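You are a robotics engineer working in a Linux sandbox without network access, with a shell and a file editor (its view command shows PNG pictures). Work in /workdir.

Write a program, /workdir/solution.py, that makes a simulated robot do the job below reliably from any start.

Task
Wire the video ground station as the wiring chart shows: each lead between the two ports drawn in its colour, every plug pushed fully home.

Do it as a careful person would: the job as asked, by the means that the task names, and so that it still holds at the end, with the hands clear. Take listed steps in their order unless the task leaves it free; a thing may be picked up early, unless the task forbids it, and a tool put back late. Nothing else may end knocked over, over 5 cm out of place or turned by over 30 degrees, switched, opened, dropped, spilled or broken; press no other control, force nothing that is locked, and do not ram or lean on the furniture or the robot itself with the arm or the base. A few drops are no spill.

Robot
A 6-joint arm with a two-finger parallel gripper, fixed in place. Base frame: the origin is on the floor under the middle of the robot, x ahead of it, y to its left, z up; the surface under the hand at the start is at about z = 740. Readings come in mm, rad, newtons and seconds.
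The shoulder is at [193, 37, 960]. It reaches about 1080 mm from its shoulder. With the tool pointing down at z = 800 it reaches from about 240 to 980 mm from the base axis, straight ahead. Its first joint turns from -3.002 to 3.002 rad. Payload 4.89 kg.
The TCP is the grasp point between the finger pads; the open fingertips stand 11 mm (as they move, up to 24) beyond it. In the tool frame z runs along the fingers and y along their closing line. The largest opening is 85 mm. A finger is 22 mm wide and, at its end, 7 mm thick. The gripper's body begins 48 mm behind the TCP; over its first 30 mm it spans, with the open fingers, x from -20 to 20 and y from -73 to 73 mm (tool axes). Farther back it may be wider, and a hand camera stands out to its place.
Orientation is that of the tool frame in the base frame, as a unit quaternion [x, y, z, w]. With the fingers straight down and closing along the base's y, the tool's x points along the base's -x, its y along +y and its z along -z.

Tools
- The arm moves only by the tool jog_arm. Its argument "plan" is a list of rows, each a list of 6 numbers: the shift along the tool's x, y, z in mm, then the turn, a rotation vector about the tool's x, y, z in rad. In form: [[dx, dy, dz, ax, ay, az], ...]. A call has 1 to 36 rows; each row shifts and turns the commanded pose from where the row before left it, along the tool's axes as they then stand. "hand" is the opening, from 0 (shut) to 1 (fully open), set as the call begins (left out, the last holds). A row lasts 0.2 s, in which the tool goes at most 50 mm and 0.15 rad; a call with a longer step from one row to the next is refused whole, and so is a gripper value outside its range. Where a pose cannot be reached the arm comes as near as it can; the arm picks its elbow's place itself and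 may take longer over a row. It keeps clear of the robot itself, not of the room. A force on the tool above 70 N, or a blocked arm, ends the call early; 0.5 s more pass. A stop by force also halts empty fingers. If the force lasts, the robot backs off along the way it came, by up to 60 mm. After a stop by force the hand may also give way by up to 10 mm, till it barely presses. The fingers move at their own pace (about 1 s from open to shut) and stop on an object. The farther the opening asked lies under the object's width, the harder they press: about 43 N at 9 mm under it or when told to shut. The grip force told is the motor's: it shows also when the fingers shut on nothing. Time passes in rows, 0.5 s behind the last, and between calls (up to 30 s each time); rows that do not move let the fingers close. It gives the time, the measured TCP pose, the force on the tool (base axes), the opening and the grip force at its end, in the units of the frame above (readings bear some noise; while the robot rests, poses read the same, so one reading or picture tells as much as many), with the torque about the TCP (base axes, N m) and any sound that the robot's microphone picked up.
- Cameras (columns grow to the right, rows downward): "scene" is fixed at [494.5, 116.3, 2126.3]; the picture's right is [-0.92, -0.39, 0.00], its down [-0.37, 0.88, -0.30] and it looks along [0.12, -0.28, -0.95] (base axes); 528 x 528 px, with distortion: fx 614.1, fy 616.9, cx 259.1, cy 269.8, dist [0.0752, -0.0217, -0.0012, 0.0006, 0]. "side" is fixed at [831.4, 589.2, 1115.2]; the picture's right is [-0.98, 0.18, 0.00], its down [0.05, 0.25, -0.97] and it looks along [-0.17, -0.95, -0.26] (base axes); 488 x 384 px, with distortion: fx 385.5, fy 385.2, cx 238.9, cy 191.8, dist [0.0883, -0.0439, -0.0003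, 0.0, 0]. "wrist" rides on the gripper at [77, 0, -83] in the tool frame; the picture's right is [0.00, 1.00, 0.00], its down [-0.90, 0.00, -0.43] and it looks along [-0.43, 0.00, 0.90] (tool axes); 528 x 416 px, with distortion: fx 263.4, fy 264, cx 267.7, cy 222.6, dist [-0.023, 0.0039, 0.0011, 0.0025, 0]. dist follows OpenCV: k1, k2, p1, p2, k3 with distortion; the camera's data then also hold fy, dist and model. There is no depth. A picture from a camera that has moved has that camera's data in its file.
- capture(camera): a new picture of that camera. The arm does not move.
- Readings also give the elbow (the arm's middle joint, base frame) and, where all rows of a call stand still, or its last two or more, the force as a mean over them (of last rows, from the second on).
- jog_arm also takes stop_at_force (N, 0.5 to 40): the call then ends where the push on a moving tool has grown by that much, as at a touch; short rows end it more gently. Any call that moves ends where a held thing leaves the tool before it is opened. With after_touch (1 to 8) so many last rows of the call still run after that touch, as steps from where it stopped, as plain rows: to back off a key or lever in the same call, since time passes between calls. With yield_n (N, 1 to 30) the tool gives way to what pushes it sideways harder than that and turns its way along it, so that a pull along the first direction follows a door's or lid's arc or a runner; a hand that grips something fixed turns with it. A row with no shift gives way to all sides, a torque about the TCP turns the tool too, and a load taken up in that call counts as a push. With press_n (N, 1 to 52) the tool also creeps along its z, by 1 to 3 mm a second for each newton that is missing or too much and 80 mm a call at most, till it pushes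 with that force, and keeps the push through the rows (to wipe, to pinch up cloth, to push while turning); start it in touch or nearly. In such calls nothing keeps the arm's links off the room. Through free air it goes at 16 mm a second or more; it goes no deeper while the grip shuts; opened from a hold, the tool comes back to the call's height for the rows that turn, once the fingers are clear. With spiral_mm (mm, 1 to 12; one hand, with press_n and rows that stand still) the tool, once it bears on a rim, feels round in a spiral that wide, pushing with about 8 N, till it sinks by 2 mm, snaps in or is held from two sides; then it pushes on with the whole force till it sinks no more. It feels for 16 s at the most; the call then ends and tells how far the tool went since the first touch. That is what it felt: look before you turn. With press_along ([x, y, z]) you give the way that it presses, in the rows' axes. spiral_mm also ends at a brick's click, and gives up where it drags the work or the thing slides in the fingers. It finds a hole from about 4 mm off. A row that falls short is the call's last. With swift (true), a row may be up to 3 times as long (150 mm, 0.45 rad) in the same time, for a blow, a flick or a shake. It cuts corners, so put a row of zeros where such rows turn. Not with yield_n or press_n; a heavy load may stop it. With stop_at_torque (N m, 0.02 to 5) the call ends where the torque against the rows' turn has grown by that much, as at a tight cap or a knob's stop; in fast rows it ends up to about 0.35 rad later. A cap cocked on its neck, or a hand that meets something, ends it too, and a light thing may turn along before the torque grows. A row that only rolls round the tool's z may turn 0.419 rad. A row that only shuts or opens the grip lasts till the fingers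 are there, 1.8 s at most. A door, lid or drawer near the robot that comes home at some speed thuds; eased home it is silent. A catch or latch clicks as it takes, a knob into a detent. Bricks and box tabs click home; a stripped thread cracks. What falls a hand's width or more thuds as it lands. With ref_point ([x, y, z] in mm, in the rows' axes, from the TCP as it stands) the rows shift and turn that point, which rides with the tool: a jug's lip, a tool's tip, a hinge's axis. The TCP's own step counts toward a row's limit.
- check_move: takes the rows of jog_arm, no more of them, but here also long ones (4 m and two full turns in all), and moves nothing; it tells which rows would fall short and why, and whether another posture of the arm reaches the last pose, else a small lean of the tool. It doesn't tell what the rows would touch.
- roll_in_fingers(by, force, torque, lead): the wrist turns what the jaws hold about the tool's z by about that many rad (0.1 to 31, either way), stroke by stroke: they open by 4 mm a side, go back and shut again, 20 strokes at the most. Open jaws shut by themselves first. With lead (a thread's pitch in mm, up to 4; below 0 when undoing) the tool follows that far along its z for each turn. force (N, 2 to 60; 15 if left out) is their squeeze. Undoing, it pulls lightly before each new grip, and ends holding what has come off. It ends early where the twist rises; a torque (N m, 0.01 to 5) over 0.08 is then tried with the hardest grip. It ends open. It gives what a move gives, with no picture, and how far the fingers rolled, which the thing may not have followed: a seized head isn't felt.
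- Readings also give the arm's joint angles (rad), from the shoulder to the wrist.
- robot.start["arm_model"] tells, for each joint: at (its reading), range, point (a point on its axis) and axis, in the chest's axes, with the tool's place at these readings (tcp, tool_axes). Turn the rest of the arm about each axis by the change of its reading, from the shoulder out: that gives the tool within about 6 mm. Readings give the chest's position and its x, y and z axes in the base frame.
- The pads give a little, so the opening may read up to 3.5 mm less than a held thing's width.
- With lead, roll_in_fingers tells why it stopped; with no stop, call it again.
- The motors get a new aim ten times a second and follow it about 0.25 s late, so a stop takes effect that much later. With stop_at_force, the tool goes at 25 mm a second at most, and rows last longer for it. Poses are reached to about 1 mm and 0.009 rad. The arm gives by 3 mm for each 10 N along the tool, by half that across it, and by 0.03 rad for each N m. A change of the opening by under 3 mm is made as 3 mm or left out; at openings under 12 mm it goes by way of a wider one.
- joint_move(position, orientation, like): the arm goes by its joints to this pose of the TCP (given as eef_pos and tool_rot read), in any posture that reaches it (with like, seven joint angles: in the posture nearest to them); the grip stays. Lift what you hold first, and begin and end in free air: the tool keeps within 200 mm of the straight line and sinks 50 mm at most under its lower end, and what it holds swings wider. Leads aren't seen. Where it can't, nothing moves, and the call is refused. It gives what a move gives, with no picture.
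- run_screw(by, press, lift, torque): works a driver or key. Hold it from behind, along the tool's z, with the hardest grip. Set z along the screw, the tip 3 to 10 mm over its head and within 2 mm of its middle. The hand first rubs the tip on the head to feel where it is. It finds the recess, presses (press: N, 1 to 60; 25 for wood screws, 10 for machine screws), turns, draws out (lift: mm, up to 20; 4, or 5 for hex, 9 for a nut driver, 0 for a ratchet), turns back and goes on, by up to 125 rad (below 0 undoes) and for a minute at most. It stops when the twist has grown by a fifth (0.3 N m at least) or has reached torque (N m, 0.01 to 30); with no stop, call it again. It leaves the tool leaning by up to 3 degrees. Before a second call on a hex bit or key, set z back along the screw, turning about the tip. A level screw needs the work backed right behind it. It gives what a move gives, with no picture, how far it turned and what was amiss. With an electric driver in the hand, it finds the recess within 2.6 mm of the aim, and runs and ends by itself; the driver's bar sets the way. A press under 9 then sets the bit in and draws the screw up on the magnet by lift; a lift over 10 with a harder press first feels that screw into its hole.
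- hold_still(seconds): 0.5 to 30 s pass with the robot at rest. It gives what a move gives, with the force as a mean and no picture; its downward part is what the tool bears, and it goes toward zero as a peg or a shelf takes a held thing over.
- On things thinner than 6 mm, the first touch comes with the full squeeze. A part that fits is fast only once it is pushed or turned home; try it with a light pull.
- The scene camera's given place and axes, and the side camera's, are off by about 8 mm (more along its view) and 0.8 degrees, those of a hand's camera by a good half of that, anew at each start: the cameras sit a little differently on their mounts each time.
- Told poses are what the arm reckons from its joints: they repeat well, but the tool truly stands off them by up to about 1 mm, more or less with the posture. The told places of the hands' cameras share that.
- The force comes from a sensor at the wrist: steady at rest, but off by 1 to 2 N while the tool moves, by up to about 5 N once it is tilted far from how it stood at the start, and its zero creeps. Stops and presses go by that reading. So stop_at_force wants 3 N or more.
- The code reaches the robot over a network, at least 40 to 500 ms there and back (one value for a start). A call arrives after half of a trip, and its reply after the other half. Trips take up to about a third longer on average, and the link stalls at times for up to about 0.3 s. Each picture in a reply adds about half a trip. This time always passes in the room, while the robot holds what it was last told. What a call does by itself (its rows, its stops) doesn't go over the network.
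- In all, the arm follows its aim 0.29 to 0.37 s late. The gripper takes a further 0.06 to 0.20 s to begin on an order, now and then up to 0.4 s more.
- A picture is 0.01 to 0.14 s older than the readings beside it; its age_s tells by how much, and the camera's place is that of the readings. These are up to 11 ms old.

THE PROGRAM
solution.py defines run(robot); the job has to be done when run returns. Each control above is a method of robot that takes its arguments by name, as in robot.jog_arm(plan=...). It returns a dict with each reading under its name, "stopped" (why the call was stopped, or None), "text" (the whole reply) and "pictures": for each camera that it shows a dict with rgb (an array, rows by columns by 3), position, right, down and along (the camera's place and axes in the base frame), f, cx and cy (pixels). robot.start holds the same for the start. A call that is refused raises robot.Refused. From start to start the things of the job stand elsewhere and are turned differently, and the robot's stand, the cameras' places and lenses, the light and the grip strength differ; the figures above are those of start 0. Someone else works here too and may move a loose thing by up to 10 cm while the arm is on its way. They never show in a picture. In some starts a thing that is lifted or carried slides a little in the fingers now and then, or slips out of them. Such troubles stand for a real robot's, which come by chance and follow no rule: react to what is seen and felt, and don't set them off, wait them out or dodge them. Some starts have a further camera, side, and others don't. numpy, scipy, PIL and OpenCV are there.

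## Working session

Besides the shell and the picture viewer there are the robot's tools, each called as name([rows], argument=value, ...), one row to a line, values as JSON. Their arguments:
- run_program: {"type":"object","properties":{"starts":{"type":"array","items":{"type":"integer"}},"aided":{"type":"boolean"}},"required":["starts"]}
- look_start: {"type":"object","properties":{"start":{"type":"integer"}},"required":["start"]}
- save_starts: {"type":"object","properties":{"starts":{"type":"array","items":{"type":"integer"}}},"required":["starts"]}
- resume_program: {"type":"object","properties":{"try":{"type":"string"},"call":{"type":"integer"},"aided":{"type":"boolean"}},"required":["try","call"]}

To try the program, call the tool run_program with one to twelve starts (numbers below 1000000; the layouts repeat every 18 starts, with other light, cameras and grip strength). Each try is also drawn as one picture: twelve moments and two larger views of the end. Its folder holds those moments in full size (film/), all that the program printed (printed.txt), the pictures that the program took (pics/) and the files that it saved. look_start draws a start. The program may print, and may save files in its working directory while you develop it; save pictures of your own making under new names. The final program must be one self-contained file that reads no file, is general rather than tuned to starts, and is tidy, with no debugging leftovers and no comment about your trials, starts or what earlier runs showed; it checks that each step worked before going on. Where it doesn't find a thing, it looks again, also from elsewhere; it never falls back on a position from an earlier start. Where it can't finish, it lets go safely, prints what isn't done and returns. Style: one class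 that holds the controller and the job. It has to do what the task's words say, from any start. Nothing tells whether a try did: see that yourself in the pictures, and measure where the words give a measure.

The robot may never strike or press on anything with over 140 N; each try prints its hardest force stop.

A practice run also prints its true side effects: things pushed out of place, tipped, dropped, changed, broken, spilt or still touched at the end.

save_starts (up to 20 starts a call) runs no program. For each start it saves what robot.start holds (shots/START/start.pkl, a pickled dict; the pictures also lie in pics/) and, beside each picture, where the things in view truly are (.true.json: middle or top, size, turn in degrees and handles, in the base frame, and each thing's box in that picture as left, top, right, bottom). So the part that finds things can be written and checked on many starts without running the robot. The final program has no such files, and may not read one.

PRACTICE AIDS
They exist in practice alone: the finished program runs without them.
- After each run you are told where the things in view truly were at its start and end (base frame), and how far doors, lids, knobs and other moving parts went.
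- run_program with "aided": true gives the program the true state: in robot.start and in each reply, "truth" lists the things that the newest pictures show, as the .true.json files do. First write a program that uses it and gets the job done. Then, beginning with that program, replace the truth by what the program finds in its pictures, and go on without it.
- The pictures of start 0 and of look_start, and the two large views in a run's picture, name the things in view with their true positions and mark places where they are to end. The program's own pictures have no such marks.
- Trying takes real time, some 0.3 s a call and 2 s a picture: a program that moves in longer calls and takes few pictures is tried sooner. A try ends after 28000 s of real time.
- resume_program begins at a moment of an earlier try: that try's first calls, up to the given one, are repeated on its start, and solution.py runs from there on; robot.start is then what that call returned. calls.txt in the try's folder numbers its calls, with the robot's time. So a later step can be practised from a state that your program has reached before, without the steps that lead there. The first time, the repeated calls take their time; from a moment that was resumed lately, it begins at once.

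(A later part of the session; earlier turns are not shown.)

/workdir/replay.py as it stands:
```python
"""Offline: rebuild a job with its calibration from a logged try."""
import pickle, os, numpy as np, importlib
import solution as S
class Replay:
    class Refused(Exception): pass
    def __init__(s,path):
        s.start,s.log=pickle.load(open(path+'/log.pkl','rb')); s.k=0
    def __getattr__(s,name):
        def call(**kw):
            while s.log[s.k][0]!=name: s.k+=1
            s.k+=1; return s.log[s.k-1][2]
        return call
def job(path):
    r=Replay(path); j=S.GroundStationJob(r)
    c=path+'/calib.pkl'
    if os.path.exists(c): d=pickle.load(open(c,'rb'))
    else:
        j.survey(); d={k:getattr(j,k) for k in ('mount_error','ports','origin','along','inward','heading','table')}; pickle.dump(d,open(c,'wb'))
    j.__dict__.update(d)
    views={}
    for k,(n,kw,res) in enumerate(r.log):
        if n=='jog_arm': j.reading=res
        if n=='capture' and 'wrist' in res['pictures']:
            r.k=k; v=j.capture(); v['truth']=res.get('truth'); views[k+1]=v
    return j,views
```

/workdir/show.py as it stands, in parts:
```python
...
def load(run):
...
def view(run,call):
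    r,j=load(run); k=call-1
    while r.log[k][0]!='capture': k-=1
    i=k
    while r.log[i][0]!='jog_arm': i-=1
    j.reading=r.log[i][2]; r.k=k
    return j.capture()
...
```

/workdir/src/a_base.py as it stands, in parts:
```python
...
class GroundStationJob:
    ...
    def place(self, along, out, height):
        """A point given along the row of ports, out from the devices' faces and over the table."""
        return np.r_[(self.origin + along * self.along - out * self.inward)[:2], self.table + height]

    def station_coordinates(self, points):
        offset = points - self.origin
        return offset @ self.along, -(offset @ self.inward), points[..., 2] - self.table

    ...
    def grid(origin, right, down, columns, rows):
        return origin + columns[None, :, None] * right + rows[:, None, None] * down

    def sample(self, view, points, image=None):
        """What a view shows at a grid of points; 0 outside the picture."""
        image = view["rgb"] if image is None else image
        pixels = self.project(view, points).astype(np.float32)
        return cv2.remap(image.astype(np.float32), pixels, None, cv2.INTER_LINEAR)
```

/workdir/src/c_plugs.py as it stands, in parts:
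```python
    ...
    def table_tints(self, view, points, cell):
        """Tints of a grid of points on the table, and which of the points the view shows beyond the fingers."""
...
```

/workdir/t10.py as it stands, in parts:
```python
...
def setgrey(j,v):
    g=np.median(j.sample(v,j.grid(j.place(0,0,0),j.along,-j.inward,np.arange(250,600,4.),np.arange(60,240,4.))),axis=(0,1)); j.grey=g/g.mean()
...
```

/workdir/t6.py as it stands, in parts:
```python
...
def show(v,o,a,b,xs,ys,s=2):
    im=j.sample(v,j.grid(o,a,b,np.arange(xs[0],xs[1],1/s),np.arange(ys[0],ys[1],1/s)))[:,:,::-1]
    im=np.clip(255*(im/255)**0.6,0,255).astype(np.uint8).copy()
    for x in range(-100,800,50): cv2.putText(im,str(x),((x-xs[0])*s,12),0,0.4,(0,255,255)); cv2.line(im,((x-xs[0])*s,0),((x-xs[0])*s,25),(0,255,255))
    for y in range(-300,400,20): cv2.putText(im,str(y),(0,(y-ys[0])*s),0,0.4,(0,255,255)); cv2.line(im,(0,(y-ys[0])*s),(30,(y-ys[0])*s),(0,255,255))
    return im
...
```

View /workdir/v/a.png

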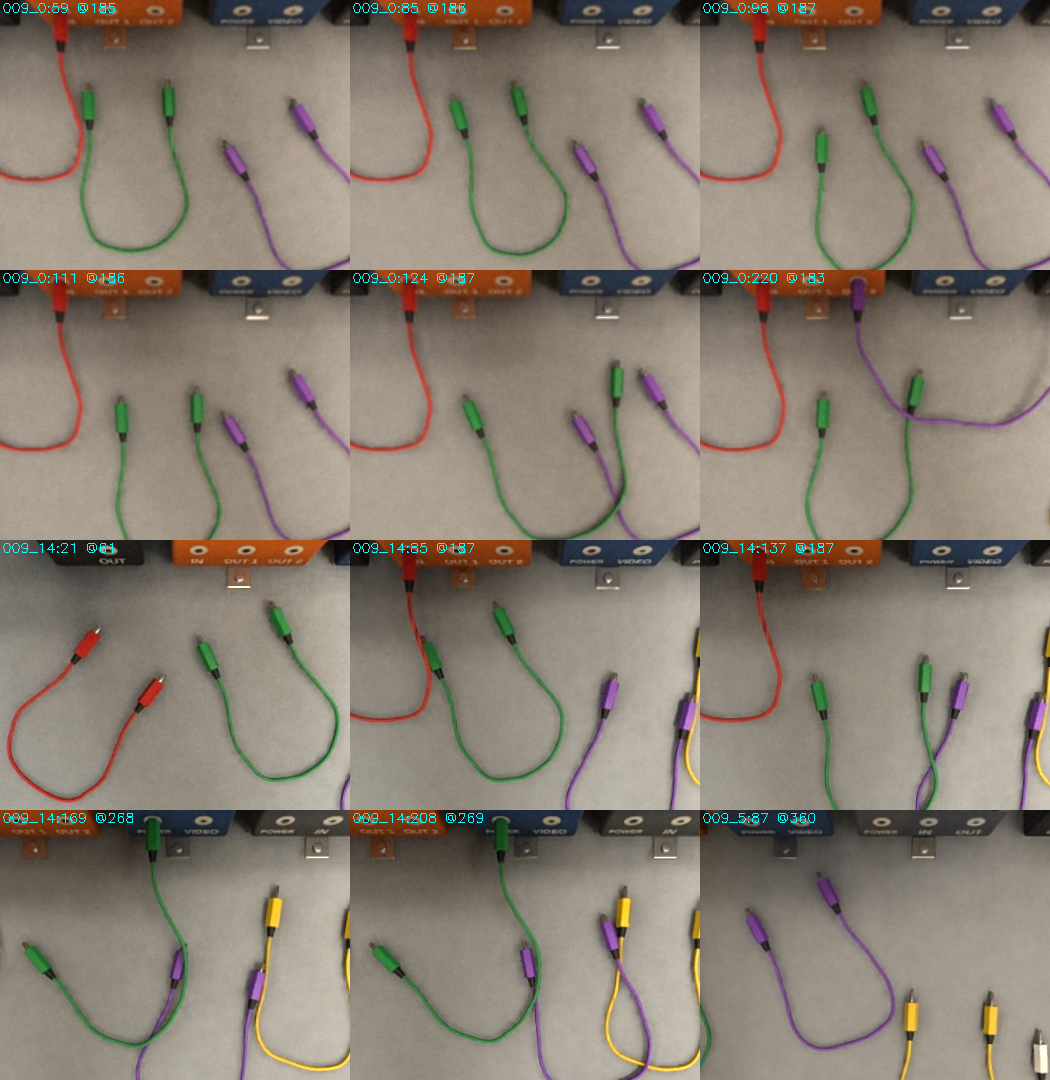

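```bash
cd /workdir && cat > t13.py <<'E'
import show,cv2,numpy as np, solution as S
ims=[]
for run,call,c in (('009_14',23,'red'),('009_14',36,'red'),('009_0',100,'green'),('009_0',113,'green'),('009_5',93,'green'),('009_0',172,'purple')):
    r,j=show.load(run); v=show.view(run,call)
    a=j.station_coordinates(v['position'])[0]
    pts=j.grid(j.place(a-60,0,3),j.along,-j.inward,np.arange(-90,90.),np.arange(20,200.))
    T,sh=j.table_tints(v,pts,1.0)
    im=np.clip(j.sample(v,pts)*1.5,0,255)[...,::-1]
    m=np.stack([T['white'],np.maximum(T['green'],T['purple']),np.maximum(T['red'],T['yellow'])],-1)*255
    ims.append(np.vstack([im,m]).astype(np.uint8))
cv2.imwrite('v/a.png',np.hstack(ims))
E
python t13.py
```

```text
(no output)
```

View /workdir/v/a.png

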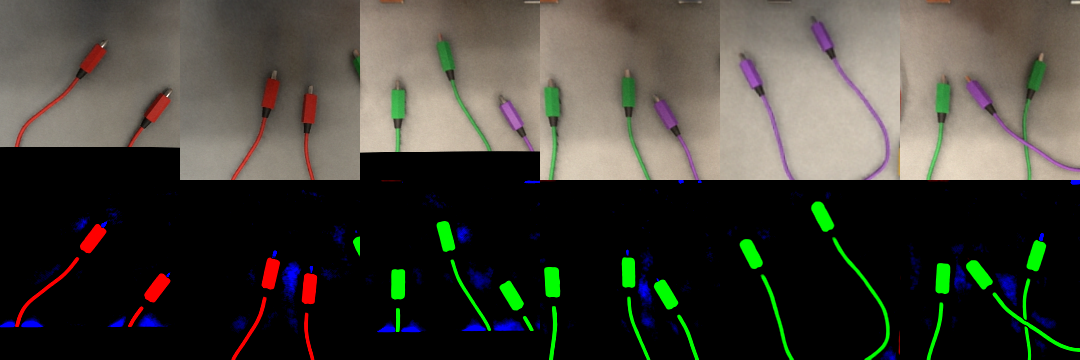

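```bash
cd /workdir && cat > t14.py <<'E'
import replay,cv2,numpy as np, solution as S
from t10 import setgrey
ims=[]
for s in (7,8,12,16):
    j,V=replay.job(f'runs/007_start{s}'); ks=sorted(V); setgrey(j,V[ks[6]]); v=V[ks[6]]
    pts=j.grid(j.place(0,0,3),j.along,-j.inward,np.arange(290,700,1.5),np.arange(2,262,1.5))
    im=j.sample(v,pts); cell=1.5
    image=cv2.GaussianBlur(im,(0,0),0.7/cell)/j.grey
    light=image.mean(2)+3
    k=int(8/cell)*2+1
    closed=cv2.morphologyEx(light,cv2.MORPH_CLOSE,np.ones((k,k)))
    g1=cv2.medianBlur(np.clip(closed,0,255).astype(np.uint8),int(20/cell)*2+1)+0.5
    op=cv2.morphologyEx(light,cv2.MORPH_OPEN,np.ones((k,k)))
    f=lambda r:cv2.applyColorMap(np.clip((r-1)/0.4*255,0,255).astype(np.uint8),cv2.COLORMAP_JET)
    ims.append(np.vstack([im[...,::-1].astype(np.uint8),f(light/g1),f(light/np.maximum(g1,op))]))
cv2.imwrite('v/a.png',np.hstack(ims))
E
python t14.py
```

```text
(no output)
```

View /workdir/v/a.png

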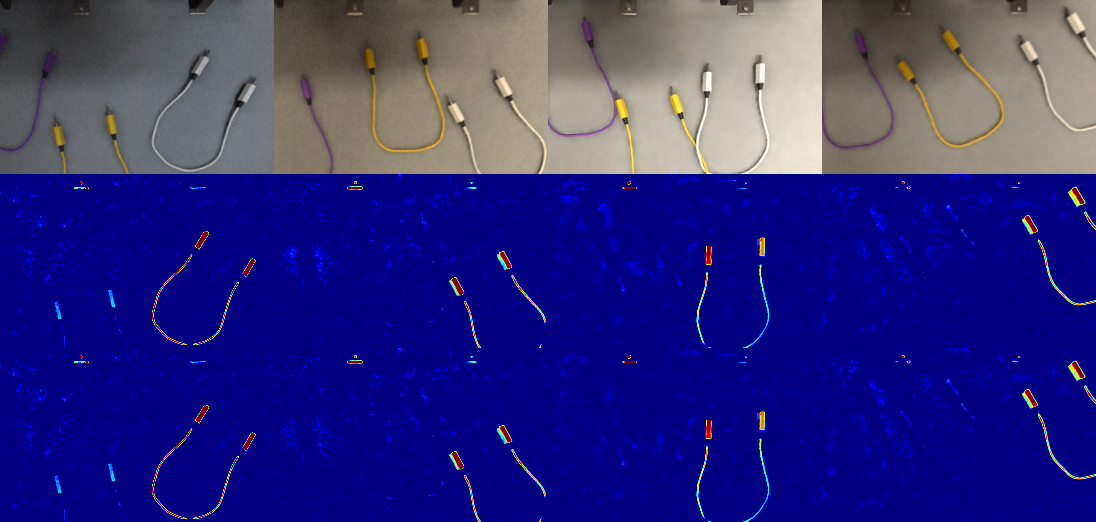

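```bash
cd /workdir && sed -n '/yellow try 0/,/gap/p' runs/009_start5/dbg.txt | cut -c1-150 | head -40; echo;  sed -n '/red try 0/,/green try 0/p' runs/009_start9/dbg.txt | grep -v "down:\|seen" | cut -c1-150; grep "gap\|STOP" runs/009_start9/dbg.txt | head -3;  python show.py 3 009_5:86,124,197,219 009_9:21,47,72,98,124
```

```text
 176 yellow try 0 339s [([395.0, 167.0], 0, 0.91), ([476.0, 170.0], 0, 0.88)]
 180   seen [477.  170.1   3.1] yaw -3 heights [-2.5 -1.9] q 1.00
 182   down: short -0.4 [-0.3, -0.8, 0.4]
 183   width 12.9 [-21.3  -0.7  20.7] [-0.999  0.002  0.035]
 185   held: edges [(0.25), (0.5), (1.25)] fix 0.3 0.5 0.017 w 12.9
 189   push 9: depth 9.6 None [-0.2 -1.1] [-0.5, -0.1, -3.1]
 190   push 24: depth 15.6 snap [-0.2 -1. ] [-18.1, 15.2, 0.9]
 195 yellow try 1 380s [([359.0, 161.0], 60, 0.89)]
 199   seen [356.4 159.7   1.6] yaw 59 heights [-4.  -5.2] q 1.00
 201   down: short -0.2 [0.1, -0.3, 2.1]
 202   width 12.9 [-21.5   0.8  22.5] [-0.999 -0.003 -0.035]
 204   held: edges [(1.25), (1.5), (1.75)] fix 0.8 0.8 0.001 w 12.9
 208   push 9: depth 2.1 None [0.1 1. ] [-0.5, 0.2, -0.7]
 209   push 24: depth 5.8 None [ 0.3 -2.4] [0.1, -0.2, -0.4]
 210   push 32: depth 16.1 None [ 0.3 -8.1] [-21.4, 18.4, -5.3]
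 212     STOP stopped in row 3: the force on the tool changed by as much as was asked; the commanded pose now lies on the row's line, as far along as 
 215 white try 0 425s [([527.0, 208.0], 0, 0.97), ([606.0, 205.0], 0, 0.91)]
 219   seen [605.6 205.1   4.6] yaw 2 heights [-1.  -0.2] q 0.97
 221   down: short -1.0 [-0.6, -0.5, 1.0]
 222   width 12.9 [-19.6   1.2  17.8] [-1.    -0.003 -0.   ]
 224   held: edges [(-0.5), (-0.5), (-0.5)] fix -0.3 -0.3 0.003 w 12.9
 231 white try 1 460s [([498.0, 209.0], 50, 0.97), ([538.0, 102.0], 30, 0.99)]
 235   seen [538.1 101.8   4.4] yaw 31 heights [-1.2 -1. ] q 1.00
 237   down: short -0.6 [0.1, -0.4, 0.2]
 238   width 12.9 [-19.9   1.5  18.3] [-1.     0.001 -0.002]
 240   held: edges [(-0.25), (-0.25), (0.0)] fix -0.1 -0.0 0.007 w 12.9
 244   push 9: depth 9.0 None [-0.1  0.3] [0.0, -0.6, -0.3]
 245   push 24: depth 14.8 snap [-0.  -0.5] [-0.5, 0.3, -0.8]
 250 white try 2 498s [([480.0, 216.0], 90, 0.87)]
 254   seen [480.3 212.5   4.3] yaw 85 heights [-1.3 -0.7] q 1.00
 256   down: short -0.4 [-0.2, -0.4, 0.6]
 257   width 12.9 [-21.    0.8  18.4] [-1.    -0.007 -0.001]
 259   held: edges [(-0.25), (-0.25), (0.0)] fix -0.1 -0.0 0.007 w 12.9
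 263   push 9: depth 1.6 None [ 0.1 -0.1] [0.0, -0.4, 0.2]
 264     STOP stopped in row 10: it sank and bears again, or is held from two sides; the commanded pose is now the measured one None
 264   spiral: depth 10.0 stopped in row 10: it sank and bears again, or is held from two sides; the commanded pose is now the measured one
 265   push 24: depth 15.6 snap [-0.  -0.1] [-15.7, 16.7, 2.5]
 270   port 0 gap 0.1 q 1.00

  21 red try 0 40s [([49.0, 139.0], 0, 0.94), ([126.0, 142.0], 0, 0.91)]
  23   shift by hold at 44 cost 13.2 to [-18. 118.   0.]
  27   width 7.2
  34 red try 1 69s [([-16.0, 99.0], 0, 0.88), ([130.0, 141.0], -20, 0.91)]
  41   width 13.1 [-21.6   0.5  18.4] [-1.     0.004 -0.   ]
  43   held: edges [(0.0), (0.0), (0.25)] fix 0.0 0.1 0.005 w 12.7
  47   push 9: depth 4.8 None [-0.4 -0.2] [0.1, 1.1, -0.9]
  48   push 24: depth 10.0 snap [-0.  -0.4] [-0.7, 1.7, -0.7]
  53 red try 2 109s [([135.0, 141.0], -40, 0.9)]
  55   shift by hold at 21 cost 58.3 to [ 82. 120.   0.]
  59   width 12.7
  66 red try 3 137s [([93.0, 97.0], -30, 0.93)]
  68   shift by hold at 34 cost 13.2 to [ 72. 150.   0.]
  72   width 12.7
  79 red try 4 164s [([87.0, 127.0], -30, 0.91)]
  86   width 12.7 [-21.   -0.4  18. ] [-1.    -0.002  0.   ]
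  88   held: edges [(-0.25), (-0.5), (-0.25)] fix -0.1 -0.2 0.004 w 12.7
  92   push 9: depth 4.7 None [-0.1  0. ] [0.5, 1.2, -0.2]
  93   push 24: depth 10.0 snap [-0.2 -0.4] [-2.0, 1.9, -0.9]
  98 green try 0 205s [([61.0, 48.0], -20, 0.98), ([136.0, 77.0], -20, 0.98)]
 110     STOP  pop
 324   port 0 gap 3.7 q 1.00
 324   port 1 gap -5.5 q 0.06
```

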